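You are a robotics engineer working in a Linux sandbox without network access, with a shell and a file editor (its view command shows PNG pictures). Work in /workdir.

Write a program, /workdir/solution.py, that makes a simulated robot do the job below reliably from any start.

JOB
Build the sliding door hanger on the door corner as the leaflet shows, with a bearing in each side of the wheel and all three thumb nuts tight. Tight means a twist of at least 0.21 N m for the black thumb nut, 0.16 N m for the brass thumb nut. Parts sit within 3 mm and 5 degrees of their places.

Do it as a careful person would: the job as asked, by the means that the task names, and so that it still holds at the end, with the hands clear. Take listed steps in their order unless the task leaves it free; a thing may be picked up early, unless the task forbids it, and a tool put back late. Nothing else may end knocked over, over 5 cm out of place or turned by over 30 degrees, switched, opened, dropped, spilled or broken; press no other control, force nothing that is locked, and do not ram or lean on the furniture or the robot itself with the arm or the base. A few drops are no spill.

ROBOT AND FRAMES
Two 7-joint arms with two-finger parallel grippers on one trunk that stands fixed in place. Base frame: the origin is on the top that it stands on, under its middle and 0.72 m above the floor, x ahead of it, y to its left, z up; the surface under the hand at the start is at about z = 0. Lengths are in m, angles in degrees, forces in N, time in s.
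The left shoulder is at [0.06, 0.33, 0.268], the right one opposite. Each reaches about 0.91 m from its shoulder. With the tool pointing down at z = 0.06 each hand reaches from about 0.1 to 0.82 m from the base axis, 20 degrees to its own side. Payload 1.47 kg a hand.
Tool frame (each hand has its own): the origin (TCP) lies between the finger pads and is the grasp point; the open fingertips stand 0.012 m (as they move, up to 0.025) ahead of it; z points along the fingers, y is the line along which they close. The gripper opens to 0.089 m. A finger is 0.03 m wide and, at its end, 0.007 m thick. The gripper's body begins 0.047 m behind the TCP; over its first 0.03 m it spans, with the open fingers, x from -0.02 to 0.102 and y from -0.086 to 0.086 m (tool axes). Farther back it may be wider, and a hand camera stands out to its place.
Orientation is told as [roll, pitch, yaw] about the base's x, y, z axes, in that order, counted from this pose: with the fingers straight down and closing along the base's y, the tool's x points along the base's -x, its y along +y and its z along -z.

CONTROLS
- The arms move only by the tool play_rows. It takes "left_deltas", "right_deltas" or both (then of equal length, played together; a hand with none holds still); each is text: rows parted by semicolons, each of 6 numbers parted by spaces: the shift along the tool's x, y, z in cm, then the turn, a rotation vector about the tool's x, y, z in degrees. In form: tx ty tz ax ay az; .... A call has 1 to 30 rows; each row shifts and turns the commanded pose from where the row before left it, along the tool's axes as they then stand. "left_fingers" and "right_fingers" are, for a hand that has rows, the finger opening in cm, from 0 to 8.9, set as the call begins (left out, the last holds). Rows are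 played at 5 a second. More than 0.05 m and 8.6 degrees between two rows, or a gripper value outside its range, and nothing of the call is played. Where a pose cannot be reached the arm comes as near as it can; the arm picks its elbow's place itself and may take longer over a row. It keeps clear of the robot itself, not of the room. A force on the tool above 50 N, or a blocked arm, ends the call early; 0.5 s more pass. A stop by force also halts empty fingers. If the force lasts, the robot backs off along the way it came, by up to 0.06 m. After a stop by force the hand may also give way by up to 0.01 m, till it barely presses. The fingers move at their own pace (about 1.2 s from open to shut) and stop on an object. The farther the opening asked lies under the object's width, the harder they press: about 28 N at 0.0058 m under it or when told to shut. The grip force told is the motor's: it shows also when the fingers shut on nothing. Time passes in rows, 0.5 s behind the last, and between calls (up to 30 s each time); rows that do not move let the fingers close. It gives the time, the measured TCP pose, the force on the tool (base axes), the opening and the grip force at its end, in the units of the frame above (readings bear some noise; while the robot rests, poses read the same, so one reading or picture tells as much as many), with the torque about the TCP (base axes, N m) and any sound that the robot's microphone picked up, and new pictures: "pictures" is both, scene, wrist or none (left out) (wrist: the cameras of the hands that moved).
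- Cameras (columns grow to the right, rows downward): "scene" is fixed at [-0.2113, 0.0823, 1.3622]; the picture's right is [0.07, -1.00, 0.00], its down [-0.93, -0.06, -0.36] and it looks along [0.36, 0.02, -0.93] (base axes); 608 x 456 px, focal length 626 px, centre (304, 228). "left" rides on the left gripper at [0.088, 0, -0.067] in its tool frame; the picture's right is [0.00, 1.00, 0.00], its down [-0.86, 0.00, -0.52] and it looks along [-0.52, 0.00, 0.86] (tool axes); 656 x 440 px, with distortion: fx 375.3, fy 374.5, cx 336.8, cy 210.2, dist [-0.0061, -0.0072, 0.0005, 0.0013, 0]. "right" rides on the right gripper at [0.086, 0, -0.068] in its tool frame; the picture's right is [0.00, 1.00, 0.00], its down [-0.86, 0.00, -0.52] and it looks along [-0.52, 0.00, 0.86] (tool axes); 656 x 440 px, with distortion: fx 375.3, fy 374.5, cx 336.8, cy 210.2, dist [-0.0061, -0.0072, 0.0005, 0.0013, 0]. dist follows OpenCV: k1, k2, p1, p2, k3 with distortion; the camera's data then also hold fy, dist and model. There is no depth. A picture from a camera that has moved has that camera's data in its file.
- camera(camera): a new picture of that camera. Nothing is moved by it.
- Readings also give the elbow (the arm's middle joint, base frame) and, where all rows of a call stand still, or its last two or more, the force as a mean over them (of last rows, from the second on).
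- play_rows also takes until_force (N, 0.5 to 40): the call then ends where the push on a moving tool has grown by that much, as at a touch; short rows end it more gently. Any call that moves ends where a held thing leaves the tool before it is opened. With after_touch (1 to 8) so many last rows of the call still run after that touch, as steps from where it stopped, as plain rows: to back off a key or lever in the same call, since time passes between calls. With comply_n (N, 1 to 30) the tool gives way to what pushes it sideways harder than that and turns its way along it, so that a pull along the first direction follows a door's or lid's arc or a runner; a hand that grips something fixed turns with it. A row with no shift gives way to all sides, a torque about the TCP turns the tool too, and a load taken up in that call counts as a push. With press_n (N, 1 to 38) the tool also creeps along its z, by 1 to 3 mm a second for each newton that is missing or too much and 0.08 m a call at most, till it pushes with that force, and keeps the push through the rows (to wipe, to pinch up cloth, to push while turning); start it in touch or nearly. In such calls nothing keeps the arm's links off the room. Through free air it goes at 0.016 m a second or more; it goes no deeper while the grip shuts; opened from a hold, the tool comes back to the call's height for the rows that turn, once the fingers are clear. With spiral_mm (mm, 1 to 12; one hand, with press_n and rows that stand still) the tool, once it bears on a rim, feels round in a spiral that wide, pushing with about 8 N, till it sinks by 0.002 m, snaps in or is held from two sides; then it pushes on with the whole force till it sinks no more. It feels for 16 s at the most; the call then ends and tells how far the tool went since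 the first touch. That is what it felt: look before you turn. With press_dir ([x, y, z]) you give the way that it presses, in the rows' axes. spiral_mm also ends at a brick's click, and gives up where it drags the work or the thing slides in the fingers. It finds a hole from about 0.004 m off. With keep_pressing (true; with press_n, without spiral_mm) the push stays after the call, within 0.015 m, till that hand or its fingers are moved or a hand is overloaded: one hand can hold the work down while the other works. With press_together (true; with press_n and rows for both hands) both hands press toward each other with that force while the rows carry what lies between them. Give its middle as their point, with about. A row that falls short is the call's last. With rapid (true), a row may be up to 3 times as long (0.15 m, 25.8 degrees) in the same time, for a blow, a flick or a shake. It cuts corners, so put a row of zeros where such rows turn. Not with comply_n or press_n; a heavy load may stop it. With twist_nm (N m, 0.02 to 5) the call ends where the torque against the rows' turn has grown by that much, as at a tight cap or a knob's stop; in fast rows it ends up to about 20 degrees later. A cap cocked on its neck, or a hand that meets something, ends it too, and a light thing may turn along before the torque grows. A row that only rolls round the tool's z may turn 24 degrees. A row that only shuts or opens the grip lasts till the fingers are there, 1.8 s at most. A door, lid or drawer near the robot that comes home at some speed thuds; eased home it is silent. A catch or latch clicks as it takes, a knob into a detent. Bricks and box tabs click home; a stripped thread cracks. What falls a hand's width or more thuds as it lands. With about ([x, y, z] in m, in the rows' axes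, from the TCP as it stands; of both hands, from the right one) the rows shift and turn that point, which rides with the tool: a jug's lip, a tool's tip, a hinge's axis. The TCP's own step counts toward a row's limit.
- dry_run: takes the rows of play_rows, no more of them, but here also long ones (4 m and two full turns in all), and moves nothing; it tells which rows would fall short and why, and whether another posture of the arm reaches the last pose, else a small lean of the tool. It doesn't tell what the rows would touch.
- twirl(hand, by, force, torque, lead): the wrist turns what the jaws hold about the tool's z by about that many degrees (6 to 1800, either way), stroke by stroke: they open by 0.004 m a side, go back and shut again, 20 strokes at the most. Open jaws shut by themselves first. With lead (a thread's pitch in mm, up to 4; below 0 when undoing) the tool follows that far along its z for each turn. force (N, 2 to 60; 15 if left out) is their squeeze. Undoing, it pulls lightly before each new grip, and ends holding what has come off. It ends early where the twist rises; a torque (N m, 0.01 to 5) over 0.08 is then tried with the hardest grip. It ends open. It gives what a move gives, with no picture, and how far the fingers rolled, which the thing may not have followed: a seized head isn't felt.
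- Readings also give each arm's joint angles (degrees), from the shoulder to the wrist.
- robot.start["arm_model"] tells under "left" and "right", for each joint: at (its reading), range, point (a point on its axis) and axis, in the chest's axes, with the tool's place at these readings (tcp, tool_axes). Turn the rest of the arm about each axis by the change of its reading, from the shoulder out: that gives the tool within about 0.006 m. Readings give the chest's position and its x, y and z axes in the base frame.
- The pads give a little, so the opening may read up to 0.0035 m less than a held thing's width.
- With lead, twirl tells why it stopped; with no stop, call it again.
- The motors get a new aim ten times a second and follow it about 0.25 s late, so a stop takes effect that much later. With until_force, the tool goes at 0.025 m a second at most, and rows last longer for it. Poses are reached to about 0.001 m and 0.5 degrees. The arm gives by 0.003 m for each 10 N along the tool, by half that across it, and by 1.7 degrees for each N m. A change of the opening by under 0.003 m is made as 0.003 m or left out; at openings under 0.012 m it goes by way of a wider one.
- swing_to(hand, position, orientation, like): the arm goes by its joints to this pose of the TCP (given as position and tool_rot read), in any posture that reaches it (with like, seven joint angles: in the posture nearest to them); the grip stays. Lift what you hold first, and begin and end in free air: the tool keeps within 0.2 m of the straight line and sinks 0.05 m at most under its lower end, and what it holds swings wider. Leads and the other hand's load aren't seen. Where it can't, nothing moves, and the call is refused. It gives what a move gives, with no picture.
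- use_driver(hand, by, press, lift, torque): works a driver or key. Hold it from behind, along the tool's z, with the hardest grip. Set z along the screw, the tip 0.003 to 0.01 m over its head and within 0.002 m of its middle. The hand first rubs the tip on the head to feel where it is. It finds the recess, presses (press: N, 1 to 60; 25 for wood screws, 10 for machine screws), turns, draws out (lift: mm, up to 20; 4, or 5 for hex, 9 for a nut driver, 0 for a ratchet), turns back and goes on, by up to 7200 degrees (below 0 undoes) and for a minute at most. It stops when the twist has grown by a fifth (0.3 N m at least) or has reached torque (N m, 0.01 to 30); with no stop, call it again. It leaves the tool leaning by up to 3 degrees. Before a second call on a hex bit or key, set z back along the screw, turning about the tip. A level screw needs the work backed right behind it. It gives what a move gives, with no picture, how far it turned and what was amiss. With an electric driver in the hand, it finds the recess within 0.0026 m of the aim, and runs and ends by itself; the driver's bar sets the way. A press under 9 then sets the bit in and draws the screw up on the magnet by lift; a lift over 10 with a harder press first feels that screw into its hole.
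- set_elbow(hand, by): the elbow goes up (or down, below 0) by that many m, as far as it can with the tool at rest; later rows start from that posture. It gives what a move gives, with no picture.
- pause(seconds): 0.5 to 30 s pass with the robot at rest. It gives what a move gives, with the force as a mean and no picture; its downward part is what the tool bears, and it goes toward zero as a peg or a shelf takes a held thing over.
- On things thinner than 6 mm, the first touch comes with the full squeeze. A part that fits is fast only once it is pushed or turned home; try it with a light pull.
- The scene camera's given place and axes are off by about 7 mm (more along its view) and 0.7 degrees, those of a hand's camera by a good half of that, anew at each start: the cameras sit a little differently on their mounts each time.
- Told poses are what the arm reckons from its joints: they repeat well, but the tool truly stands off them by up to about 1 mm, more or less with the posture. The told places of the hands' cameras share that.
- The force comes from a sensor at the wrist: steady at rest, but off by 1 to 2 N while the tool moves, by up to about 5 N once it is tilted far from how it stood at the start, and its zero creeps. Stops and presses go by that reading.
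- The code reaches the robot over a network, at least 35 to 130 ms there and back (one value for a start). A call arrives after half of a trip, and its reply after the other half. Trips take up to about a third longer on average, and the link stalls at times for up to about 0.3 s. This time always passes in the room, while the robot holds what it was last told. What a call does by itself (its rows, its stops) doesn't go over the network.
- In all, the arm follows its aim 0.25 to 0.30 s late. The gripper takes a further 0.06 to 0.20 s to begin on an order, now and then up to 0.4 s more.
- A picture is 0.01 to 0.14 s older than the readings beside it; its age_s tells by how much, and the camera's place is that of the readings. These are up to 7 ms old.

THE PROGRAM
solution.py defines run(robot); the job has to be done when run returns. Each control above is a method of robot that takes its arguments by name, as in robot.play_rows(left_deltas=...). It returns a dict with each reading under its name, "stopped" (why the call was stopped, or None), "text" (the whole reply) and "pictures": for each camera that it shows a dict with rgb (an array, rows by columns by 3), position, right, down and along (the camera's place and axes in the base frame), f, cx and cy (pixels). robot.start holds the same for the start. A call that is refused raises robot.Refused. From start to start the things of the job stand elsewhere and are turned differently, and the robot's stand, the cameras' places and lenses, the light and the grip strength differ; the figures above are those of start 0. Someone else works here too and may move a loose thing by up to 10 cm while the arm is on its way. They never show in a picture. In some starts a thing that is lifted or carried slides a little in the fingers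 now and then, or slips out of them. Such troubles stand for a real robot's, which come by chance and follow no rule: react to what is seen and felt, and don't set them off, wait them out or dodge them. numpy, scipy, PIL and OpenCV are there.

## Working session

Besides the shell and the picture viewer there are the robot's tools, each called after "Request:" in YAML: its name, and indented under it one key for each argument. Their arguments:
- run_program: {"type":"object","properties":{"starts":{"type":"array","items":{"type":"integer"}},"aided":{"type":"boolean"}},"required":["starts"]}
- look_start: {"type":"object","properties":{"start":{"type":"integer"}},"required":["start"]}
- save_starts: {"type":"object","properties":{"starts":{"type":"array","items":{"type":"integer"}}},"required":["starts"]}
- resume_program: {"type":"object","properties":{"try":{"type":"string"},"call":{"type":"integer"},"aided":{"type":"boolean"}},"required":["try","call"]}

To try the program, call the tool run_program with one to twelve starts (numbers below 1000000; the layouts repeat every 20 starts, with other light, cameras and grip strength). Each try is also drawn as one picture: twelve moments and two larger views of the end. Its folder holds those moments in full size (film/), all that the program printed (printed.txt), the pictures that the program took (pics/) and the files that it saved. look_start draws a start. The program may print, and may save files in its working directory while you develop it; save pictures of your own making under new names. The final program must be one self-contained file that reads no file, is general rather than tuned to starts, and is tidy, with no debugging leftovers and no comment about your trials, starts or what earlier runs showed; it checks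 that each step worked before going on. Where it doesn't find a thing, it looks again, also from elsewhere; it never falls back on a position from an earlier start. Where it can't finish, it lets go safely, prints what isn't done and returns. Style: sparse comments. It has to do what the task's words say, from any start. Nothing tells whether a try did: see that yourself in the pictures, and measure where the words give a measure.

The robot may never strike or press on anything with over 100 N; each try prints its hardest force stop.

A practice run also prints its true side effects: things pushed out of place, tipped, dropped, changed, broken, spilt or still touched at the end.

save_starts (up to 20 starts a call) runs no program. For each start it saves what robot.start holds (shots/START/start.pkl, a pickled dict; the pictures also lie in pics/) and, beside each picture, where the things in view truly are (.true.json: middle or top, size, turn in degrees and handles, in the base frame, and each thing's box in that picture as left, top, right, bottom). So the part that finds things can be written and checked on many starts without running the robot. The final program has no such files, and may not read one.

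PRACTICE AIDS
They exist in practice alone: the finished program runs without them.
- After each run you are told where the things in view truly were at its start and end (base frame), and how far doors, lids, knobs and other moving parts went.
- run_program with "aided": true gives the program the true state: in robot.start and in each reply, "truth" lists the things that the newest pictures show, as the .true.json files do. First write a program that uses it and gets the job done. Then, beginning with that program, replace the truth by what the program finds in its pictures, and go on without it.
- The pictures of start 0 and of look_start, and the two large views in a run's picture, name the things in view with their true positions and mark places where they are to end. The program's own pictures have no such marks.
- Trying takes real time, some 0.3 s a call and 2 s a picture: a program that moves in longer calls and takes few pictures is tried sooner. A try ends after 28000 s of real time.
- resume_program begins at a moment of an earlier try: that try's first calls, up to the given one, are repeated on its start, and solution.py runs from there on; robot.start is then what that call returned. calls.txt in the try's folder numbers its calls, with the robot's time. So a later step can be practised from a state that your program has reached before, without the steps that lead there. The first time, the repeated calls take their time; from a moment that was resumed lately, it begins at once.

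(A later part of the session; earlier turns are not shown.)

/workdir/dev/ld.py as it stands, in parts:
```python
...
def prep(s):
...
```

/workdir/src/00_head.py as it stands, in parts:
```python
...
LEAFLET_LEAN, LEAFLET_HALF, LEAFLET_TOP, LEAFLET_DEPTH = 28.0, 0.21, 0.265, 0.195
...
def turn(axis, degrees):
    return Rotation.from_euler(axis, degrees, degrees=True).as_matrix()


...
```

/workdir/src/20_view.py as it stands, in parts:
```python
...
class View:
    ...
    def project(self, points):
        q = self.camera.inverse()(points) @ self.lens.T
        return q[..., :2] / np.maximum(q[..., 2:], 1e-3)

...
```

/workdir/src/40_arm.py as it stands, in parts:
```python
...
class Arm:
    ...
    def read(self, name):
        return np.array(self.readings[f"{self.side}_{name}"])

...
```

```bash
cd /workdir && cat src/10_shapes.py src/20_view.py
```

```text
# ---- Edge models: rows of point, tangent, surface normal and a flag for outlines of round walls


def edges(points, tangents, normals, outline=0.0):
    return np.c_[points, np.broadcast_to(tangents, points.shape),
                 np.broadcast_to(normals, points.shape), np.full(len(points), outline)]


def ring(radius, z, count=24, foot=False, centre=(0.0, 0.0)):
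    angle = np.arange(count) * 2 * np.pi / count
    out = np.c_[np.cos(angle), np.sin(angle), np.zeros(count)]
    return edges(out * radius + [*centre, z], np.cross(UP, out), out if foot else UP)


def wall(radius, heights):
    rows = np.vstack([ring(radius, z, 24, foot=True) for z in heights])
    return edges(rows[:, :3], UP, rows[:, 6:9], 1.0)


def path(corners, z, spacing, foot=False):
    """Straight edges along corners that run anticlockwise round a body."""
    rows = []
    for a, b in zip(corners, corners[1:]):
        a, b = np.r_[a, z], np.r_[b, z]
        length = np.linalg.norm(b - a)
        count = max(2, round(length / spacing))
        share = (np.arange(count)[:, None] + 0.5) / count
        along = (b - a) / length
        rows.append(edges(a + share * (b - a), along, np.cross(along, UP) if foot else UP))
    return np.vstack(rows)


def box(x0, x1, y0, y1):
    return [(x0, y0), (x1, y0), (x1, y1), (x0, y1), (x0, y0)]


def hexagon(across_flats):
    angle = np.radians(np.arange(7) * 60 + 60)
    return list(np.c_[np.cos(angle), np.sin(angle)] * across_flats / np.sqrt(3))


def fixture_edges():
    x0, x1, y0, y1 = DOOR
    frame = [(x0, y0), (x1, y0), (x1, 0.175), (0.05, 0.175), (0.05, y1), (x0, y1), (x0, y0)]
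    return np.vstack([path(box(*BOARD), BOARD_TOP, 0.012), path(box(*BOARD), 0.0, 0.024, foot=True),
                      path(frame, DOOR_TOP, 0.012), path(hexagon(0.0178), BOARD_TOP, 0.003)]
                     + [ring(0.004, BOARD_TOP, 10, centre=screw) for screw in SCREWS]
                     + [ring(0.0036, POST_TOP, 10, centre=(0, y)) for y in POSTS[1:]])


def bolt_edges():
    return np.vstack([path(hexagon(0.0165), -0.0241, 0.0025), path(hexagon(0.017), -0.0305, 0.0025, foot=True),
                      wall(0.005, np.linspace(-0.018, 0.027, 14)), ring(0.0046, 0.0305, 14)])


def strap_edges():
    outline = box(-0.02, 0.02, -0.1225, 0.1225)
    return np.vstack([path(outline, 0.0025, 0.008), path(outline, -0.0025, 0.008, foot=True)]
                     + [ring(r, 0.0025, 16, centre=(0, y - 0.0975)) for r, y in zip((0.0055, 0.0045, 0.0045), POSTS)])


def leaflet_edges(rows_only=False):
    """The sheet's rim and printed panels, in a frame on the middle of its lower edge."""
    lines = [[(s, -0.2), (s, 0.2)] for s in (0.0, 0.0985, 0.187)]
    if not rows_only:
        lines += [[(0, y), (0.2, y)] for y in (-LEAFLET_HALF, 0.0995, LEAFLET_HALF)]
        lines += [[(0.1, y), (0.2, y)] for y in (-0.0015, -0.1025)] + [box(0.0125, 0.0835, -0.1865, -0.0675)]
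    flat = np.vstack([path(line, 0.0, 0.03 if rows_only else 0.012) for line in lines])
    raised = turn("y", LEAFLET_LEAN - 90).T
    return edges(flat[:, :3] @ raised, flat[:, 3:6] @ raised, UP @ raised)


@dataclass(eq=False)
class Kind:
    """A sort of part; its frame lies in its middle, with z along its bore or shank."""
    name: str
    colour: str
    radius: float
    height: float
    rim: float
    edges: np.ndarray
    stands_on: tuple = (0.0, TRAY_TOP)


def disc(name, colour, radius, height, rim, face_rings, **more):
    """A round part whose full width reaches down from its top by rim."""
    rows = [ring(r, height / 2, 28 if r > 0.007 else 14) for r in face_rings]
    return Kind(name, colour, radius, height, rim, np.vstack(rows + [ring(radius, height / 2 - rim, 28, True)]), **more)


ON_PEGS = (PEG_SEAT, 0.0, TRAY_TOP)
BOLT = Kind("axle bolt", "steel", 0.005, 0.061, 0.061, bolt_edges())
BEARING = disc("bearing", "red", 0.013, 0.008, 0.0073, (0.0125, 0.0106, 0.0077, 0.0055))
WHEEL = disc("wheel", "black", 0.029, 0.022, 0.0205, (0.0286, 0.0139))
SPACER = disc("spacer", "steel", 0.009, 0.010, 0.009, (0.0086, 0.0056))
STRAP = Kind("strap", "black", 0.020, 0.005, 0.005, strap_edges(), (REST_TOP, 0.0))
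BLACK_WASHER = disc("black washer", "black", 0.013, 0.003, 0.003, (0.013, 0.0045), stands_on=ON_PEGS)
BRASS_WASHER = disc("brass washer", "brass", 0.015, 0.003, 0.003, (0.015, 0.0055), stands_on=ON_PEGS)
BLACK_NUT = disc("black thumb nut", "black", 0.014, 0.012, 0.008, (0.014, 0.0045))
BRASS_NUT = disc("brass thumb nut", "brass", 0.016, 0.012, 0.008, (0.016, 0.0055))
KINDS = (BOLT, BEARING, WHEEL, SPACER, STRAP, BLACK_WASHER, BRASS_WASHER, BLACK_NUT, BRASS_NUT)
FIXTURE_EDGES = fixture_edges()


# ---- Pictures and model fitting


class Eye:
    """What is learnt about one wrist camera: its told place on the tool, the error of that, zoom and colour cast."""

    def __init__(self, mount):
        self.mount = mount
        self.error = level(0, 0, 0)
        self.zoom = 1.0
        self.cast = np.zeros(2)


def told_place(picture):
    u, _, vt = np.linalg.svd(np.array([picture["right"], picture["down"], picture["along"]]).T)
    return Pose(np.array(picture["position"], float), u @ vt)


class View:
    def __init__(self, picture, eye, opening, fixture=None):
        self.eye, self.opening, self.fixture, self.told = eye, opening, fixture, told_place(picture)
        self.told_lens = np.array([[picture["f"], 0, picture["cx"]],
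                                   [0, picture.get("fy", picture["f"]), picture["cy"]], [0, 0, 1.0]])
        self.size = picture["rgb"].shape[1::-1]
        maps = cv2.initUndistortRectifyMap(self.told_lens, np.array(picture.get("dist", np.zeros(5))), None,
                                           self.told_lens, self.size, cv2.CV_32FC1)
        straight = cv2.remap(picture["rgb"], *maps, cv2.INTER_CUBIC, borderMode=cv2.BORDER_REPLICATE)
        self.image = cv2.GaussianBlur(straight.astype(np.float32), (0, 0), 0.7)
        self.mask_fingers(0.004 if fixture is None else 0.001)

    @property
    def tool(self):
        return self.told @ self.eye.mount.inverse()

    @property
    def camera(self):
        return self.told @ self.eye.error

    @property
    def lens(self):
        return self.told_lens * [self.eye.zoom, self.eye.zoom, 1]

    def project(self, points):
        q = self.camera.inverse()(points) @ self.lens.T
        return q[..., :2] / np.maximum(q[..., 2:], 1e-3)

    def mask(self, corners):
        hull = cv2.convexHull(np.clip(self.project(corners), -20000, 20000).astype(np.int32))
        cv2.fillConvexPoly(self.usable, hull, 0)

    def mask_fingers(self, margin):
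        self.cache = {}
        self.usable = np.zeros(self.size[::-1], np.uint8)
        self.usable[4:-4, 4:-4] = 1
        tip = tip_length(self.opening)
        for side in (-1, 1):
            self.mask(self.tool([(x, side * (self.opening / 2 + y), z)
                                 for x in (-0.015 - margin, 0.015 + margin)
                                 for y, z in ((-margin, tip + margin), (0.009 + margin, tip + margin),
                                              (-margin, tip - 0.06), (0.022 + margin, tip - 0.06))]))

    def behind_door(self, points):
        if self.fixture is None:
            return np.zeros(len(points), bool)
        eye = self.camera.at
        crossing = eye + (points - eye) * (eye[2] - DOOR_TOP) / np.maximum(eye[2] - points[:, 2:], 1e-3)
        return (points[:, 2] < DOOR_TOP - 0.014) & within(self.fixture.inverse()(crossing), DOOR)

    def sample(self, image, pixels, smooth=True):
        grid = pixels.reshape(-1, pixels.shape[-2], 2).astype(np.float32)
        values = cv2.remap(image, grid, None, cv2.INTER_LINEAR if smooth else cv2.INTER_NEAREST)
        return values.reshape(pixels.shape[:-1] + image.shape[2:])

    def visible(self, model, pose):
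        """The model's edge points that face this camera, with their pixels and the pixel directions across them."""
        points, tangents, normals = pose(model[:, :3]), model[:, 3:6] @ pose.axes.T, model[:, 6:9] @ pose.axes.T
        sight = self.camera.at - points
        sight -= model[:, 9:] * tangents * (sight * tangents).sum(1, keepdims=True)
        facing = (sight * normals).sum(1) / np.linalg.norm(sight, axis=1)
        keep = np.where(model[:, 9] > 0, np.abs(facing) < 0.131, facing > 0.03) & ~self.behind_door(points)
        points, tangents = points[keep], tangents[keep]
        pixels = self.project(points)
        along = self.project(points + 1e-4 * tangents) - pixels
        along /= np.linalg.norm(along, axis=1, keepdims=True) + 1e-12
        return points, pixels, along[:, ::-1] * [1, -1]

    def nearest_edges(self, model, pose, reach):
        """Model points in view, the edge pixel found across each, that direction and the edge's contrast."""
        points, pixels, across = self.visible(model, pose)
        keep = self.sample(self.usable, pixels, False) > 0 if len(points) else []
        points, pixels, across = points[keep], pixels[keep], across[keep]
        if not len(points):
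            return points, pixels, across, np.zeros(0)
        steps = np.arange(-reach - 1, reach + 1.01, 0.5)
        line = pixels[:, None] + across[:, None] * steps[:, None]
        along = across[:, None, ::-1] * [1, -1]
        profile = sum(self.sample(self.image, line + k * along) for k in (-1, 0, 1)) / 3
        slope = np.linalg.norm(profile[:, 2:] - profile[:, :-2], axis=2)
        steps = steps[1:-1]
        before, here, after = slope[:, :-2], slope[:, 1:-1], slope[:, 2:]
        contrast = here / (profile[:, 2:-2].mean(2) + 25) * ((here >= before) & (here > after))
        best = np.argmax(np.sqrt(contrast) * np.exp(-0.7 * (steps[1:-1] / reach) ** 2), 1)
        pick = np.arange(len(points)), best
        bend = np.minimum(before[pick] - 2 * here[pick] + after[pick], -1e-6)
        offset = steps[best + 1] + 0.5 * np.clip(0.5 * (before[pick] - after[pick]) / bend, -1, 1)
        return points, pixels + across * offset[:, None], across, contrast[pick]

    def edge_field(self):
        """Edge direction as a doubled angle, scaled by a saturating contrast."""
        if "edges" not in self.cache:
            log = np.log(self.image + 25)
            gx, gy = (cv2.Sobel(log, cv2.CV_32F, *order, scale=1 / 8) for order in ((1, 0), (0, 1)))
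            field = np.dstack([(gx * gx - gy * gy).sum(2), (2 * gx * gy).sum(2)])
            field /= (gx * gx + gy * gy).sum(2)[..., None] + 0.05 ** 2
            self.cache["edges"] = cv2.GaussianBlur(field * self.usable[..., None], (0, 0), 1.0)
        return self.cache["edges"]

    def chroma(self):
        log = np.log(self.image + 8)
        return log[..., 0] - log[..., 1] - self.eye.cast[0], log[..., 1] - log[..., 2] - self.eye.cast[1]

    def colour(self, name):
        """How much each pixel looks like the named material, from 0 to 1."""
        if name not in self.cache:
            def ramp(value, low, high):
                return np.clip((value - low) / (high - low), 0, 1)
            red, yellow = self.chroma()
            light = self.image.max(2)
            black = ramp(light / np.percentile(light[self.usable > 0], 75), 0.62, 0.42) * ramp(red + yellow, 0.3, 0.15)
            wood = ramp(red + yellow, 0.08, 0.2)
            ground = cv2.medianBlur(np.clip(light, 0, 255).astype(np.uint8), 61) + 1.0
            maps = {"black": black, "wood": wood, "brass": ramp(yellow + 0.22 * (self.image[..., 1] > 240), 0.36, 0.52),
                    "red": ramp(red - yellow, 0.12, 0.3),
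                    "steel": ramp(np.abs(light / ground - 1), 0.1, 0.25) * (1 - wood)}
            self.cache.update({key: np.round(value * 255).astype(np.uint8) for key, value in maps.items()})
        return self.cache[name]


def fit(views, model, pose, slack, reaches=(4, 2.5, 1.5, 1.5), frame=np.eye(3), eye_slack=None):
    """Move the model onto the picture edges; slack is the play along (m) and about (rad) the frame's axes."""
    slack = np.r_[slack, np.zeros(7) if eye_slack is None else eye_slack]
    moved = np.zeros(13)
    for reach in reaches:
        rows, misses, weights = [], [], []
        for view in views:
            points, found, across, contrast = view.nearest_edges(model, pose, reach)
            camera = view.camera
            q = camera.inverse()(points)
            pull = across * view.lens.diagonal()[:2] / q[:, 2:]
            pull = np.c_[pull, -(pull * q[:, :2]).sum(1) / q[:, 2]]
            world = pull @ camera.axes.T
            rows.append(np.c_[world @ frame, np.cross(points - pose.at, world) @ frame,
                              -pull, -np.cross(q, pull), -pull[:, 2] * q[:, 2]] * slack)
            misses.append(((found - view.project(points)) * across).sum(1))
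            weights.append(np.clip((contrast - 0.02) / 0.08, 0, 1))
        rows, misses, weights = np.vstack(rows), np.concatenate(misses), np.concatenate(weights)
        step = np.zeros(13)
        for spread in (1.0, 0.6, 0.35, 0.25, 0.25):
            trust = weights / (1 + ((misses - rows @ step) / (spread * reach)) ** 2) / 0.6 ** 2
            step = np.linalg.solve(rows.T * trust @ rows + np.eye(13), rows.T @ (trust * misses) - moved)
        moved += step
        step = step * slack
        pose = Pose(pose.at + frame @ step[:3], spin(frame @ step[3:6]) @ pose.axes)
        if eye_slack is not None:
            views[0].eye.error = views[0].eye.error @ Pose(step[6:9], spin(step[9:12]))
            views[0].eye.zoom *= 1 + step[12]
    return pose


def support(views, model, pose):
    """The share of the model's edge points in view that lie on a picture edge, and how many are in view."""
    hits = []
    for view in views:
        points, found, _, contrast = view.nearest_edges(model, pose, 2)
        miss = np.linalg.norm(found - view.project(points), axis=1)
        allowed = np.hypot(0.85, 0.0003 * view.lens[0, 0] / np.linalg.norm(view.camera.at - pose.at))
        hits.append(np.clip((contrast - 0.02) / 0.05, 0, 1) * np.exp(-(miss / allowed) ** 2))
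    hits = np.concatenate(hits)
    return hits.sum() / (len(hits) + 5), len(hits)


def lattice(x_reach, x_step, y_reach=None, y_step=None):
    spans = [np.arange(-round(reach / step), round(reach / step) + 1) * step
             for reach, step in ((x_reach, x_step), (y_reach or x_reach, y_step or x_step))]
    return np.stack(np.meshgrid(*spans, [0.0]), -1).reshape(-1, 3)


def scan(views, model, pose, shifts):
    """The shifted pose that puts the model on the most edges, with its score."""
    total, count = np.zeros(len(shifts)), 20
    for view in views:
        points, _, across = view.visible(model, pose)
        if len(points):
            field = view.sample(view.edge_field(), view.project(shifts[:, None] + points))
            doubled = np.c_[across[:, 0] ** 2 - across[:, 1] ** 2, 2 * across[:, 0] * across[:, 1]]
            total += (field * doubled).sum((1, 2))
            count += len(points)
    return total.max() / count, pose.shifted(shifts[total.argmax()])


class Map:
    """A level grid over part of the table, onto which the views are laid."""

    def __init__(self, x0=-0.06, x1=0.80, y0=-0.76, y1=0.76, cell=0.002):
        self.cell, self.corner = cell, np.array([x0, y0])
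        self.xy = np.stack(np.meshgrid(np.arange(x0, x1, cell), np.arange(y0, y1, cell), indexing="ij"), -1)

    def blend(self, views, colour, z):
        total, weight = np.zeros((2, *self.xy.shape[:2]), np.float32)
        for view in views:
            camera = view.camera
            plane = np.array([[0, self.cell, 0], [self.cell, 0, 0], [*self.corner, z] - camera.at]).T
            warp = view.lens @ camera.axes.T @ plane
            both = cv2.warpPerspective(np.dstack([view.colour(colour), view.usable]), warp, self.xy.shape[1::-1],
                                       flags=cv2.INTER_LINEAR | cv2.WARP_INVERSE_MAP)
            offset = (self.xy - camera.at[:2]).astype(np.float32)
            steep = 1 / (1 + (offset ** 2).sum(2) / (camera.at[2] - z) ** 2)
            ahead = offset @ camera.axes[:2, 2] + (z - camera.at[2]) * camera.axes[2, 2] > 0
            share = both[..., 1] * ahead * np.clip(steep - 0.2, 0, 1) ** 2
            total += share * both[..., 0] / 255
            weight += share
        return total / (weight + 0.01)

    def kernel(self, reach):
        span = np.arange(-round(reach / self.cell), round(reach / self.cell) + 1) * self.cell
        return np.stack(np.meshgrid(span, span, indexing="ij"), -1)

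    def find_bar(self, image, half_size, rim, yaws):
        """The best place for a filled rectangle with an empty rim."""
        grid = self.kernel(np.hypot(*half_size) + 1.5 * rim)
        best = (-1.0, None)
        for yaw in yaws:
            beyond = (np.abs(grid @ turn("z", yaw)[:2, :2]) - half_size).max(2)
            inside, around = beyond <= 0, (beyond > 0) & (beyond < rim)
            score = cv2.filter2D(image, -1, (inside / inside.sum() - around / around.sum()).astype(np.float32))
            if score.max() > best[0]:
                best = (score.max(), level(*self.xy.reshape(-1, 2)[score.argmax()], 0, yaw))
        return best
```

```bash
cd /workdir && cat src/30_find.py dev/devlog.py dev/build.py dev/sum.sh dev/ld.py; ls runs; nproc
```

```text
# ---- Finding the things

SURE, DOUBTFUL = 0.55, 0.33


def learn_cast(views):
    """Take the table top as neutral."""
    grid = Map(0.1, 0.62, -0.62, 0.62, 0.01).xy.reshape(-1, 2)
    samples = []
    for view in views:
        pixels = view.project(np.c_[grid, np.zeros(len(grid))])
        seen = (view.sample(view.usable, pixels, False) > 0) & (view.sample(view.image, pixels)[:, 1] > 80)
        samples.append(view.sample(np.dstack(view.chroma()), pixels)[seen])
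    samples = np.vstack(samples)
    views[0].eye.cast += np.median(samples[samples.sum(1) < np.median(samples.sum(1))], axis=0)


def find_fixture(views):
    """A rough pose of the fixture, from its wooden board."""
    table = Map(cell=0.004)
    x0, x1, y0, y1 = BOARD
    score, middle = table.find_bar(table.blend(views, "wood", 0.025), np.array([x1 - x0, y1 - y0]) / 2, 0.016,
                                   range(-40, 41, 2))
    return middle @ level(-(x0 + x1) / 2, -(y0 + y1) / 2, 0)


def calibrate(views, fixture):
    """Fit the fixture and this camera's seat together."""
    for view in views:
        view.fixture = fixture
    return fit(views, FIXTURE_EDGES, fixture, [0.01, 0.01, 0, 0, 0, 0.03], (14, 12, 10, 8, 6, 5, 4, 3, 2, 2, 1.5),
               eye_slack=[0.004, 0.004, 0.008] + [0.008] * 3 + [0.004])


def find_leaflet(views, fixture):
    rows, whole = leaflet_edges(rows_only=True), leaflet_edges()
    near = fixture.at[0] + BOARD[1]
    guesses = [scan(views, rows, level(near + 0.15, y, 0, yaw), lattice(0.145, 0.003, 0.1, 0.1))
               for y in (-0.2, 0.0, 0.2) for yaw in np.arange(-21, 22, 1.5)]
    guesses.sort(key=lambda guess: -guess[0])
    guesses = [scan(views, whole, pose, lattice(0.004, 0.002, 0.2, 0.002) @ pose.axes.T) for _, pose in guesses[:6]]
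    pose = fit(views, whole, max(guesses, key=lambda guess: guess[0])[1], [0.01, 0.01, 0, 0, 0, 0.03])
    return pose, support(views, whole, pose)[0]


def leaflet_corners(leaflet):
    slope = np.tan(np.radians(LEAFLET_LEAN))
    return leaflet([(x, y, z) for y in (-LEAFLET_HALF, LEAFLET_HALF)
                    for x, z in ((0, 0), (LEAFLET_DEPTH, 0), (LEAFLET_TOP * slope, LEAFLET_TOP))])


@dataclass(eq=False)
class Part:
    kind: Kind
    pose: Pose
    score: float

    @property
    def floor(self):
        """The height of its lowest point."""
        tilt = np.radians(self.pose.tilt)
        return max(0.0, self.pose.at[2] - self.kind.height / 2 * np.cos(tilt) - self.kind.radius * np.sin(tilt))

    def covers(self, points, margin):
        if self.kind is STRAP:
            return within(self.pose.inverse()(points), (-0.02, 0.02, -0.1225, 0.1225), margin)
        radius = 0.01 + 0.025 * (self.pose.tilt > 20) if self.kind is BOLT else self.kind.radius
        return np.linalg.norm((points - self.pose.at)[..., :2], axis=-1) < radius + margin


def outline(view, kind, pose, grow):
    """Points round the part's outline as this view sees it, moved outward by grow."""
    if kind is STRAP:
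        return pose(path(box(-0.02 - grow, 0.02 + grow, -0.1225 - grow, 0.1225 + grow), 0.0, 0.02)[:, :3])
    if kind is BEARING:
        return pose(ring(0.0092 if grow < 0 else 0.014, kind.height / 2)[:, :3])
    rims = pose(np.vstack([ring(kind.radius + grow, kind.height / 2 - z, 32)[:, :3] for z in (0, kind.rim)]))
    return rims[np.argmax(view.project(rims) @ ring(1.0, 0.0)[:, :2].T, axis=0)]


def colour_share(views, colour, kind, pose, grow):
    total, count = 0.0, 2.0
    for view in views:
        spots = outline(view, kind, pose, grow)
        pixels = view.project(spots)
        seen = (view.sample(view.usable, pixels, False) > 0) & ~view.behind_door(spots)
        total += view.sample(view.colour(colour), pixels)[seen].sum()
        count += seen.sum()
    return total / 255 / count


def colour_match(views, kind, pose):
    """How well the part's colour fills its outline and ends there."""
    if kind.colour == "steel":
        return (min(1.0, 2 * (1 - colour_share(views, "black", kind, pose, -0.002)))
                * (1 - colour_share(views, "red", kind, pose, -0.001)) ** 2)
    inside = min(1.0, colour_share(views, kind.colour, kind, pose, -0.006 if kind is STRAP else -0.002) / 0.8)
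    if kind is STRAP or (kind.colour == "black" and pose.at[2] > BOARD_TOP + WHEEL.height):
        return inside
    return inside * (1 - colour_share(views, kind.colour, kind, pose, 0.003)) ** 2


def settle(views, kind, pose, slack, reaches=(2.5, 2, 1.5), frame=np.eye(3)):
    pose = fit(views, kind.edges, pose, slack, reaches, frame)
    return Part(kind, pose, support(views, kind.edges, pose)[0])


def with_colour(views, part):
    return Part(part.kind, part.pose, part.score * colour_match(views, part.kind, part.pose))


def floors(kind, point, fixture):
    """The heights on which a part may stand at this place."""
    local = fixture.inverse()(point)
    heights = [] if within(local, BOARD, -0.012) else list(kind.stands_on)
    if within(local, BOARD, 0.008) and not within(local, DOOR, -0.012):
        heights.append(BOARD_TOP)
    if within(local, DOOR, 0.012):
        heights += [DOOR_TOP - 0.012, DOOR_TOP, DOOR_TOP + STRAP.height]
    return heights


def best_views(views, point, count):
    def worth(view):
        seen = view.sample(view.usable, view.project(point + lattice(0.015, 0.015)), False).mean()
        return seen * (1 - view.behind_door(point[None])[0]) / np.linalg.norm(view.camera.at - point)
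    return [view for view in sorted(views, key=worth, reverse=True)[:count] if worth(view) > 0]


def blobs(views, colour, table):
    """Places where something compact shows this colour."""
    found = []
    for z in (0.008, 0.023, 0.058):
        image = table.blend(views, colour, z)
        for radius in {"black": (0.014, 0.029), "brass": (0.015,)}.get(colour, (0.011,)):
            distance = np.linalg.norm(table.kernel(radius + 0.014), axis=2)
            inside, around = distance <= radius, (distance > radius + 0.004) & (distance < radius + 0.014)
            score = cv2.filter2D(image, -1, (inside / inside.sum() - around / around.sum()).astype(np.float32))
            peaks = (score >= cv2.dilate(score, np.ones((11, 11)))) & (score > (0.12 if radius < 0.012 else 0.25))
            found += [(value, np.r_[xy, z]) for value, xy in zip(score[peaks], table.xy[peaks])]
    kept = []
    for _, point in sorted(found, key=lambda item: -item[0]):
        if all(np.linalg.norm(point[:2] - other[:2]) > 0.014 for other in kept):
            kept.append(point)
    return kept[:50]


def standing(views, kind, point, fixture):
    step = 0.0006 + 0.003 * min(np.linalg.norm(view.camera.at - point) for view in views)
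    guesses = [scan(views, kind.edges, level(*point[:2], floor + kind.height / 2, yaw), lattice(0.016, step))
               for floor in floors(kind, point, fixture) for yaw in ((0, 20, 40) if kind is BOLT else (0,))]
    pose = max(guesses, key=lambda guess: guess[0])[1]
    return settle(views, kind, pose, [0.003, 0.003, 0.0005, 0, 0, 0.3 if kind is BOLT else 0])


def tipped(views, kind, point, fixture):
    guesses = []
    for floor in {min(floors(kind, point, fixture)), max(floors(kind, point, fixture))}:
        for tilt in (86,) if kind is BOLT else (15, 30, 45, 65, 90):
            rise = 0.007 if kind is BOLT else (kind.radius * np.sin(np.radians(tilt))
                                               + (kind.rim - kind.height / 2) * np.cos(np.radians(tilt)))
            for heading in range(0, 360, 6 if kind is BOLT else 24):
                pose = Pose(np.r_[point[:2], floor + max(rise, kind.height / 2 * (kind is not BOLT))],
                            turn("yz", (tilt, heading)))
                guesses.append(scan(views, kind.edges, pose, lattice(0.03 if kind is BOLT else 0.012, 0.002)))
    guesses.sort(key=lambda guess: -guess[0])
    parts = [settle(views, kind, pose, [0.003] * 3 + [0.2] * 3, (4, 3, 2.5, 2, 1.5)) for _, pose in guesses[:4]]
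    return max(parts, key=lambda part: part.score)


def sight(view, part):
    """The part as one close view shows it, near where it is thought to be."""
    kind = part.kind
    if kind is STRAP:
        return settle([view], kind, part.pose, [0.003, 0.003, 0.0005, 0.01, 0.01, 0.03], (6, 4, 2.5, 1.5, 1.5))
    turns = range(-25, 35, 5) if kind is BOLT else (0,)
    guesses = [scan([view], kind.edges, part.pose @ level(0, 0, 0, yaw), lattice(0.005, 0.0004)) for yaw in turns]
    lean = 0.05 if part.pose.tilt > 8 else 0.0
    slack = [0.002, 0.002, 0.0003, lean, lean, 0.1 if kind is BOLT else 0]
    return settle([view], kind, max(guesses, key=lambda guess: guess[0])[1], slack)


def in_hand(view, held):
    """The held part's pose in the tool's frame, which may have slid or turned about the closing line."""
    kind, tool = held.kind, view.tool

    def refit(grip, slack):
        part = settle([view], kind, tool @ grip, slack, (3, 2.5, 2, 1.5), tool.axes)
        return Part(kind, tool.inverse() @ part.pose, part.score)
    return refit(held.pose, [0.0005, 0.0001, 0.0001, 0, 0.002, 0.05 if kind is BOLT else 0.001])


def find_strap(views, table):
    parts = []
    for floor in (REST_TOP, DOOR_TOP):
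        _, middle = table.find_bar(table.blend(views, "black", floor + 0.003), (0.02, 0.1225), 0.012, range(0, 180, 3))
        near = best_views(views, middle.at + UP * floor, 6)
        for flip in (0, 180) if near else ():
            pose = middle @ level(0, 0, floor + STRAP.height / 2, flip)
            part = settle(near, STRAP, pose, [0.005, 0.005, 0.005, 0.05, 0.05, 0.1], (9, 7, 5, 3, 2, 1.5))
            middle_hole = support(near, STRAP.edges[-32:-16], part.pose)[0]
            parts.append(with_colour(near, Part(STRAP, part.pose, part.score * (0.8 + 0.2 * middle_hole))))
    return sorted(parts, key=lambda part: -part.score)[:1]


def find_parts(views, table, fixture, tipped_kind=None):
    """All that looks like a part, the surest first; one kind may also be sought tipped over."""
    parts = find_strap(views, table)
    for colour in ("black", "brass", "red", "steel"):
        for point in blobs(views, colour, table):
            near = best_views(views, point, 5)
            kinds = [kind for kind in KINDS if kind.colour == colour and kind is not STRAP and near]
            found = [with_colour(near, standing(near, kind, point, fixture)) for kind in kinds]
            if all(part.score < SURE for part in found):
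                found += [with_colour(near, tipped(near, kind, point, fixture)) for kind in kinds if kind is tipped_kind]
            parts += found
    kept = []
    for part in sorted(parts, key=lambda part: -part.score):
        if part.score > DOUBTFUL and not any(other.covers(part.pose.at, 0.004) for other in kept):
            kept.append(part)
    return kept


import pickle, time, traceback
class _Dev:
    names={'axle bolt':'axle bolt','bearing':'ball bearing','wheel':'grooved wheel','spacer':'steel spacer','strap':'hanger strap'}
    def __init__(s): s.f=None; s.n=0; s.clock=0; s.truth=None; s.t0=time.time()
    def wrap(s,robot):
        s.f=open('log.txt','w'); dev=s
        class W:
            def __getattr__(w,k):
                a=getattr(robot,k)
                if k in('start','Refused'): return a
                def call(**kw):
                    try: r=a(**kw)
                    finally: dev.n+=1
                    dev.clock=r.get('clock',dev.clock)
                    if k=='camera': dev.truth=r.get('truth')
                    return r
                return call
        return W()
    def fmt(s,x):
        if isinstance(x,np.ndarray): return '['+' '.join(s.fmt(float(v)) for v in x.ravel())+']'
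        if isinstance(x,(float,np.floating)): return '%.4f'%x if abs(x)<1 else '%.1f'%x
        return str(x).replace('\n',' | ')
    def log(s,*a):
        s.f.write('%d %.0f '%(s.n,s.clock)+' '.join(s.fmt(x) for x in a)+'\n'); s.f.flush()
    def picture(s,arm,view,picture):
        view.n=s.n; view.truth=s.truth; view.side=arm.side
        pickle.dump(dict(side=arm.side,opening=view.opening,truth=s.truth,meta={k:v for k,v in picture.items() if k!='rgb'}),open('v%04d.pkl'%s.n,'wb'))
    def command(s,arm,control,a,r):
        h=arm.side; extra=[l for l in r['text'].split('\n') if not l.startswith(('left_','right_','chest','clock','right joints','left joints','truth'))]
        s.log(' cmd',h[0],control,{k:(v if not isinstance(v,(str,list)) or k=='hand' else v.count(';')+1) for k,v in a.items() if k!='hand'},arm.pose.at,r[h+'_tool_rot'],'F',r[h+'_force'],'o',r[h+'_opening'],r[h+'_finger_force'],'j',[round(j) for j in r[h+'_joint angles']],'STOP' if r['stopped'] else '',' | '.join(extra)[:400])
    def true(s,part,truth):
        T=[t for t in truth or [] if t['name']==s.names.get(part.kind.name,part.kind.name)]
        if not T: return ''
        t=min(T,key=lambda t:np.linalg.norm(part.pose.at-t['centre']))
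        return 'err %s tilt %s'%(np.round((part.pose.at-t['centre'])*1e3,1),t['tilt'])+(' dyaw %.1f'%wrap(part.pose.yaw-t['yaw']-90,60 if part.kind is BOLT else 360) if part.kind in(BOLT,STRAP) else '')
    def fit(s,tag,view,seen,old):
        d=(seen.pose.at-old.pose.at)
        if tag=='held': d=view.tool.axes.T@d
        s.log(tag,seen.kind.name,'v%d'%view.n,'score %.2f'%seen.score,'moved',np.round(d*1e3,1).tolist(),'tilt %.1f'%seen.pose.tilt,s.true(seen,view.truth))
        pickle.dump((tag,seen.kind.name,(seen.pose.at,seen.pose.axes),(old.pose.at,old.pose.axes)),open('f%04d.pkl'%view.n,'wb'))
    def stock(s,job,found):
        s.log('stock',[(p.kind.name,np.round(p.pose.at,3).tolist(),round(p.pose.tilt),round(float(p.score),2)) for p in found])
    def state(s,job):
        P=lambda p:(p.at,p.axes)
        return dict(arms={a.side:dict(mount=P(a.eye.mount),error=P(a.eye.error),zoom=a.eye.zoom,cast=a.eye.cast,bias=a.bias,fixture=P(a.fixture)) for a in job.arms},fixture=P(job.fixture),leaflet=P(job.leaflet),wood=np.packbits(job.wood),loose=[(p.kind.name,P(p.pose),p.score) for p in job.loose],done=len(job.done),arm=job.arm.side,n=s.n)
    def survey(s,job,views):
        for a in job.arms: s.log('survey',a.side,'fixture',a.fixture.at,'%.2f'%a.fixture.yaw,'eye',a.eye.error.at,'zoom',a.eye.zoom-1,'bias',a.bias,'support',support([v for v in views if v.eye is a.eye],FIXTURE_EDGES,a.fixture)[0])
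        s.log('leaflet',job.leaflet.at,job.leaflet.yaw); s.done(job,None)
    def done(s,job,step):
        s.log('DONE',len(job.done),step and step.kind.name,'real %d'%(time.time()-s.t0)); pickle.dump(s.state(job),open('state%02d.pkl'%len(job.done),'wb'))
DEV=_Dev()
import glob,sys,re
final='final' in sys.argv
fs=sorted(glob.glob('/workdir/src/*.py'))
src=[open(f).read() for f in fs]
if not final: src.insert(1,open('/workdir/dev/devlog.py').read()+'\n\n')
s=''.join(src)
if final: s=''.join(l for l in s.splitlines(True) if not l.rstrip().endswith('#D'))
compile(s,'solution.py','exec')
open('/workdir/solution.py','w').write(s); print(len(s.splitlines()),'lines')
#!/bin/bash
# sum.sh runprefix : one block per start
for d in /workdir/runs/$1*; do echo "== $(basename $d) $(grep DONE $d/log.txt | tail -1)"; grep -h 'SETBACK\|spiral ' $d/log.txt | grep -v ' cmd ' | cut -c1-${2:-130}; done
import sys,glob,pickle,time
exec(''.join(open(f).read() for f in sorted(glob.glob('/workdir/src/[0-3]*.py'))))
np.set_printoptions(precision=2,suppress=True,linewidth=200)
def ldview(fn,eyes):
    r=pickle.load(open(fn,'rb')); h=list(r['pictures'])[0]; st=r['state']
    if eyes[h].mount is None: eyes[h].mount=Pose(np.array(st[h+'_position']),turn('xyz',st[h+'_tool_rot'])@FINGERS_DOWN).inverse()@told_place(r['pictures'][h])
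    v=View(r['pictures'][h],eyes[h],st[h+'_opening']); v.hand=h; v.truth=r.get('truth'); return v
def ldsurvey(s):
    eyes={'left':Eye(None),'right':Eye(None)}
    return [ldview(f,eyes) for f in sorted(glob.glob('/workdir/data/%d/s*.pkl'%s))],eyes
def draw(v,items,k=1.5):
    im=cv2.resize(np.clip(v.image,0,255).astype(np.uint8),None,fx=k,fy=k,interpolation=cv2.INTER_CUBIC)
    m=cv2.resize(v.usable,im.shape[1::-1],interpolation=cv2.INTER_NEAREST); im[m==0]=im[m==0]//2+np.array([0,0,90],np.uint8)
    for model,pose in items:
        for q in (v.visible(model,pose)[1]+.5)*k-.5:
            if abs(q).max()<5000: cv2.circle(im,(int(q[0]*16),int(q[1]*16)),14,(255,0,0),-1,cv2.LINE_AA,4)
    return im
def sheet(ims,n,fn='/workdir/tmp/a.png'):
    ims=list(ims); ims+=[0*ims[0]]*(-len(ims)%n)
    cv2.imwrite(fn,np.vstack([np.hstack(ims[i:i+n]) for i in range(0,len(ims),n)])[...,::-1])
def calib(s,verbose=False):
    vs,eyes=ldsurvey(s)
    for h in eyes: learn_cast([v for v in vs if v.hand==h])
    f0=find_fixture(vs); fs=[]
    for h in eyes:
        hv=[v for v in vs if v.hand==h]; f=calibrate(hv,f0); fs.append(f); e=eyes[h].error
        if verbose: print(s,h[0],f0.at[:2]*1e3,f0.yaw,f.at[:2]*1e3,round(f.yaw,2),e.at*1e3,np.degrees(Rotation.from_matrix(e.axes).as_rotvec()),np.array(support(hv,FIXTURE_EDGES,f)))
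    f=level(*(fs[0].at+fs[1].at)/2,(fs[0].yaw+fs[1].yaw)/2)
    for v in vs: v.fixture=f
    return vs,f
def truths(s):
    T=[]
    L=[t for f in glob.glob('/workdir/data/%d/s*.pkl'%s) for t in pickle.load(open(f,'rb'))['truth']]
    for t in L:
        if not any(u['name']==t['name'] and np.linalg.norm(np.subtract(u['centre'],t['centre']))<0.01 for u in T): T.append(t)
    return T
NAMES={'axle bolt':BOLT,'ball bearing':BEARING,'grooved wheel':WHEEL,'steel spacer':SPACER,'hanger strap':STRAP,'black washer':BLACK_WASHER,'brass washer':BRASS_WASHER,'black thumb nut':BLACK_NUT,'brass thumb nut':BRASS_NUT}
def prep(s):
    import os
    fn='/workdir/tmp/cal%d.pkl'%s
    if os.path.exists(fn):
        vs,eyes=ldsurvey(s); E,f,L=pickle.load(open(fn,'rb')); f=Pose(*f); L=Pose(*L)
        for h in eyes: eyes[h].error=Pose(*E[h][:2]); eyes[h].zoom,eyes[h].cast=E[h][2:]
    else:
        vs,f=calib(s); L=find_leaflet(vs,f)[0]
        pickle.dump(({v.hand:(v.eye.error.at,v.eye.error.axes,v.eye.zoom,v.eye.cast) for v in vs},(f.at,f.axes),(L.at,L.axes)),open(fn,'wb'))
    for v in vs: v.fixture=f; v.mask_fingers(0.003); v.mask(leaflet_corners(L))
    return vs,f,L
KN={k.name:k for k in KINDS}
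def runview(run,n,state=None):
    d='/workdir/runs/'+run
    S=pickle.load(open(d+'/state00.pkl','rb')); m=pickle.load(open(d+'/v%04d.pkl'%n,'rb')); A=S['arms'][m['side']]
    eye=Eye(Pose(*A['mount'])); eye.error=Pose(*A['error']); eye.zoom=A['zoom']; eye.cast=A['cast']
    pic=dict(m['meta']); pic['rgb']=cv2.imread(picfile(d,n))[...,::-1].copy()
    v=View(pic,eye,m['opening'],Pose(*A['fixture'])); v.truth=m['truth']; v.n=n; return v
def runfits(run):
    for f in sorted(glob.glob('/workdir/runs/%s/f0*.pkl'%run)+glob.glob('/workdir/runs/%s/f1*.pkl'%run)):
        tag,name,a,b=pickle.load(open(f,'rb')); yield int(f[-8:-4]),tag,KN[name],Pose(*a),Pose(*b)
def crop(v,kind,pose,size=330,label='',half=None):
    c=v.project(pose.at); half=half or int(max(kind.radius*1.5,0.036*(kind is BOLT),0.09*(kind is STRAP))*375/np.linalg.norm(v.camera.at-pose.at))+6
    k=size/2/half; M=np.array([[k,0,size/2-k*c[0]],[0,k,size/2-k*c[1]]])
    im=cv2.warpAffine(np.clip(v.image,0,255)/255,M,(size,size),flags=cv2.INTER_CUBIC); im=(np.clip(im,0,1)**0.65*255).astype(np.uint8)
    pts,found,ac,con=v.nearest_edges(kind.edges,pose,2)
    for q in v.project(pts)@M[:,:2].T+M[:,2]: cv2.circle(im,(int(q[0]*16),int(q[1]*16)),18,(255,0,0),-1,cv2.LINE_AA,4)
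    cv2.putText(im,label,(3,14),0,0.45,(0,0,255),1); return im

def picfile(d,n):
    import os
    num=lambda f:int(os.path.basename(f).lstrip('v').split('_')[0].split('.')[0])
    P=sorted([f for f in glob.glob(d+'/pics/*.png') if num(f)>0],key=num); V=sorted(map(num,glob.glob(d+'/v*.pkl')))
    return P[V.index(n)+2]
002_start2
003_start0
004_start0
005_start0
006_start0
007_start0
008_start0
009_start0
010_start100
010_start101
010_start102
010_start103
010_start104
010_start105
010_start106
010_start107
010_start108
010_start109
010_start110
010_start111
011_start112
011_start113
011_start114
011_start115
011_start116
011_start117
011_start118
011_start119
012_start0
013_start100
013_start101
013_start105
014_start101
015_start101
016_start100
016_start101
016_start103
016_start105
016_start106
016_start107
2
```

```bash
cd /workdir && dev/sum.sh 016 150; ls runs/016_start103 | head -20; ls runs/016_start103/film; grep -h 'twirl' runs/016_start103/log.txt | cut -c1-420
```

```text
== 016_start100 185 331 DONE 5 spacer real 520
104 193 spiral axle bolt under -0.0068 off [-0.0001 0.0000]
185 331 SETBACK strap no hand can get at it
231 400 SETBACK strap no hand can get at it
277 476 SETBACK strap no hand can get at it
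324 559 SETBACK strap no hand can get at it
370 635 SETBACK strap no hand can get at it
417 718 SETBACK strap no hand can get at it
== 016_start101 310 963 DONE 11 black thumb nut real 1501
218 364 spiral black washer under -0.0065 off [-0.0012 0.0003]
240 405 spiral black washer under -0.0079 off [0.0015 0.0000]
328 1148 SETBACK brass thumb nut the grip shut on nothing
== 016_start103 340 1042 DONE 12 brass thumb nut real 1657
236 412 spiral black washer under -0.0125 off [-0.0054 0.0000]
255 440 spiral black washer under -0.0123 off [-0.0007 0.0001]
== 016_start105 332 1018 DONE 12 brass thumb nut real 1632
101 176 spiral axle bolt under -0.0060 off [-0.0010 -0.0018]
236 409 spiral black washer under -0.0118 off [-0.0016 -0.0007]
255 440 spiral black washer under -0.0120 off [-0.0009 -0.0002]
284 629 SETBACK black thumb nut it is not where it was seen
== 016_start106 392 1122 DONE 12 brass thumb nut real 1743
270 468 spiral black washer under -0.0094 off [-0.0008 0.0000]
386 962 spiral brass thumb nut under -0.0035 off [-0.0023 0.0014]
== 016_start107 345 1117 DONE 12 brass thumb nut real 1793
104 187 spiral axle bolt under -0.0069 off [0.0000 -0.0006]
259 456 spiral black washer under -0.0101 off [0.0021 -0.0005]
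calls.txt
f0071.pkl
f0073.pkl
f0078.pkl
f0080.pkl
f0086.pkl
f0089.pkl
f0091.pkl
f0096.pkl
f0098.pkl
f0105.pkl
f0109.pkl
f0111.pkl
f0116.pkl
f0125.pkl
f0127.pkl
f0132.pkl
f0134.pkl
f0141.pkl
f0145.pkl
00_0s.png
01_28s.png
02_61s.png
03_110s.png
04_138s.png
05_176s.png
06_243s.png
07_307s.png
08_386s.png
09_484s.png
10_820s.png
11_1048s.png
292 566  cmd r twirl {'by': 1800, 'lead': 1.25, 'torque': 0.3} [0.3983 0.0395 0.0935] [-0.8, -0.2, 79.9] F [0.2, 0.1, 0.1] o 0.0412 0.0000 j [43, 16, 5, 121, -3, 43, 150]  fingers rolled: 1000.0 | strokes: 7
292 566 twirl black thumb nut above seat 0.0039 None
293 628  cmd r twirl {'by': 1800, 'lead': 1.25, 'torque': 0.3} [0.3985 0.0382 0.0895] [-0.5, 0.7, 69.8] F [0.0, 0.9, -0.2] o 0.0412 0.0000 j [48, 17, 0, 120, -1, 44, 158]  fingers rolled: 910.0 | strokes: 6
293 628 twirl black thumb nut above seat -0.0001 None
294 662  cmd r twirl {'by': 1800, 'lead': 1.25, 'torque': 0.3} [0.3990 0.0397 0.0881] [0.8, -0.1, -138.7] F [-0.1, 0.4, 0.0] o 0.0415 0.1000 j [28, 18, 20, 120, -10, 44, 14] STOP fingers rolled: 258.0 | strokes: 4 | stopped: the twist at the wrist rose to the torque asked for
294 662 twirl black thumb nut above seat -0.0015 the twist at the wrist rose to the torque asked for
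314 758  cmd l twirl {'by': 1800, 'lead': 1.25, 'torque': 0.3} [0.4004 0.1200 0.0935] [0.4, -0.8, 0.1] F [0.0, 0.6, 0.4] o 0.0420 0.1000 j [15, -1, 17, 142, -1, 38, -147]  fingers rolled: 1080.0 | strokes: 7
314 758 twirl black thumb nut above seat 0.0035 None
315 820  cmd l twirl {'by': 1800, 'lead': 1.25, 'torque': 0.3} [0.3996 0.1203 0.0900] [-0.4, -1.1, -0.2] F [0.1, 0.5, 0.1] o 0.0420 0.0000 j [16, -1, 16, 144, 0, 36, -148]  fingers rolled: 900.0 | strokes: 6
315 820 twirl black thumb nut above seat 0.0000 None
316 854  cmd l twirl {'by': 1800, 'lead': 1.25, 'torque': 0.3} [0.4009 0.1207 0.0894] [0.3, 0.9, -157.9] F [0.1, 0.6, 0.2] o 0.0415 0.0000 j [15, 0, 17, 143, -1, 36, 55] STOP fingers rolled: 207.0 | strokes: 4 | stopped: the twist at the wrist rose to the torque asked for
316 854 twirl black thumb nut above seat -0.0006 the twist at the wrist rose to the torque asked for
335 950  cmd l twirl {'by': 1800, 'lead': 1.5, 'torque': 0.25} [0.4008 -0.0753 0.0956] [-0.7, -0.6, -60.1] F [0.0, 0.8, 0.0] o 0.0481 0.1000 j [1, 33, 55, 112, -33, 52, -168]  fingers rolled: 1140.0 | strokes: 7
335 950 twirl brass thumb nut above seat 0.0058 None
336 1013  cmd l twirl {'by': 1800, 'lead': 1.5, 'torque': 0.25} [0.4011 -0.0741 0.0920] [-1.0, 0.1, -60.7] F [0.2, 0.4, 0.0] o 0.0481 0.1000 j [1, 34, 54, 111, -33, 53, -169]  fingers rolled: 900.0 | strokes: 6
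336 1013 twirl brass thumb nut above seat 0.0022 None
337 1039  cmd l twirl {'by': 1800, 'lead': 1.5, 'torque': 0.25} [0.4019 -0.0742 0.0917] [0.3, 0.5, 35.1] F [0.3, 0.8, -0.1] o 0.0484 0.0000 j [16, 26, 37, 112, -20, 48, -82] STOP fingers rolled: 123.0 | strokes: 3 | stopped: the twist at the wrist rose to the torque asked for
337 1039 twirl brass thumb nut above seat 0.0019 the twist at the wrist rose to the torque asked for
```

View /workdir/start0/pics/000_scene.png

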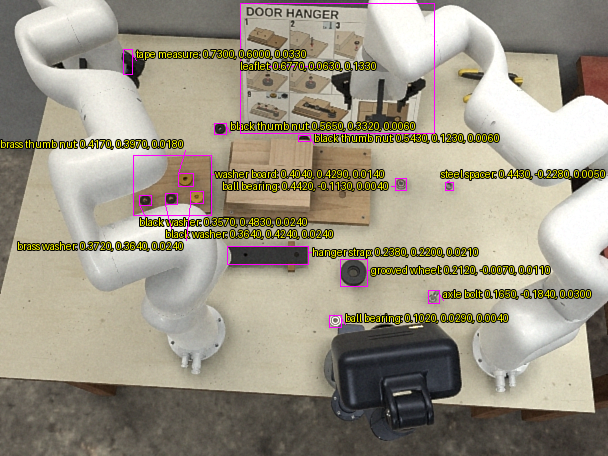

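```bash
cd /workdir && ls tmp | head -80; ls -la tmp/*leaf* 2>/dev/null
```

```text
a.png
b.png
cal100.pkl
cal101.pkl
cal102.pkl
cal103.pkl
cal104.pkl
cal105.pkl
cal106.pkl
cal107.pkl
cal108.pkl
cal109.pkl
cal110.pkl
cal111.pkl
cal112.pkl
cal113.pkl
cal114.pkl
cal115.pkl
cal116.pkl
cal117.pkl
cal118.pkl
cal119.pkl
m.py
m2.py
m3.py
m4.py
m5.py
m6.py
m7.py
o1.txt
o2.txt
r1.py
sc0.png
sc12.png
sc16.png
sc4.png
sc8.png
t1.py
t2.py
t3.py
t4.py
t5.py
t6.py
t7.py
v1.py
v2.py
v3.py
```

```bash
cd /workdir && cat > tmp/lf.py <<'E'
exec(open('/workdir/dev/ld.py').read())
best=[]
for s in (103,107):
    vs,f,L=prep(s)
    raised=turn('y',LEAFLET_LEAN-90)
    W,H=1260,900
    def pts(u,v): return L((np.c_[u,v,0*u])@raised.T)
    c=pts(np.array([0.3,0.3,0,0.]),np.array([0.21,-0.21,-0.21,0.21]))
    sc=[]
    for v in vs:
        p=v.project(c); ins=((p>0)&(p<v.size)).all(1).sum(); sc.append((ins,cv2.contourArea(np.clip(p,0,v.size).astype(np.float32))))
    v=vs[max(range(len(vs)),key=lambda i:sc[i][1])]
    Hm=cv2.getPerspectiveTransform(v.project(c).astype(np.float32),np.float32([[0,0],[W,0],[W,H],[0,H]]))
    best.append(cv2.warpPerspective(np.clip(v.image,0,255).astype(np.uint8),Hm,(W,H),flags=cv2.INTER_CUBIC))
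cv2.imwrite('/workdir/tmp/a.png',cv2.resize(np.hstack(best),None,fx=0.6,fy=0.6)[...,::-1])
E
python tmp/lf.py; ls runs/00[2-9]*/pics | head -50
```

```text
runs/002_start2/pics:
000_left.json
000_left.png
000_right.json
000_right.png
000_scene.json
000_scene.png

runs/003_start0/pics:
000_left.json
000_left.png
000_right.json
000_right.png
000_scene.json
000_scene.png
002_right.json
002_right.png
004_right.json
004_right.png
007_right.json
007_right.png
009_right.json
009_right.png
011_right.json
011_right.png
014_right.json
014_right.png
017_right.json
017_right.png
019_right.json
019_right.png
022_right.json
022_right.png
027_right.json
027_right.png
029_left.json
029_left.png

runs/004_start0/pics:
000_left.json
000_left.png
000_right.json
000_right.png
000_scene.json
000_scene.png
003_right.json
003_right.png
007_right.json
007_right.png
010_right.json
```

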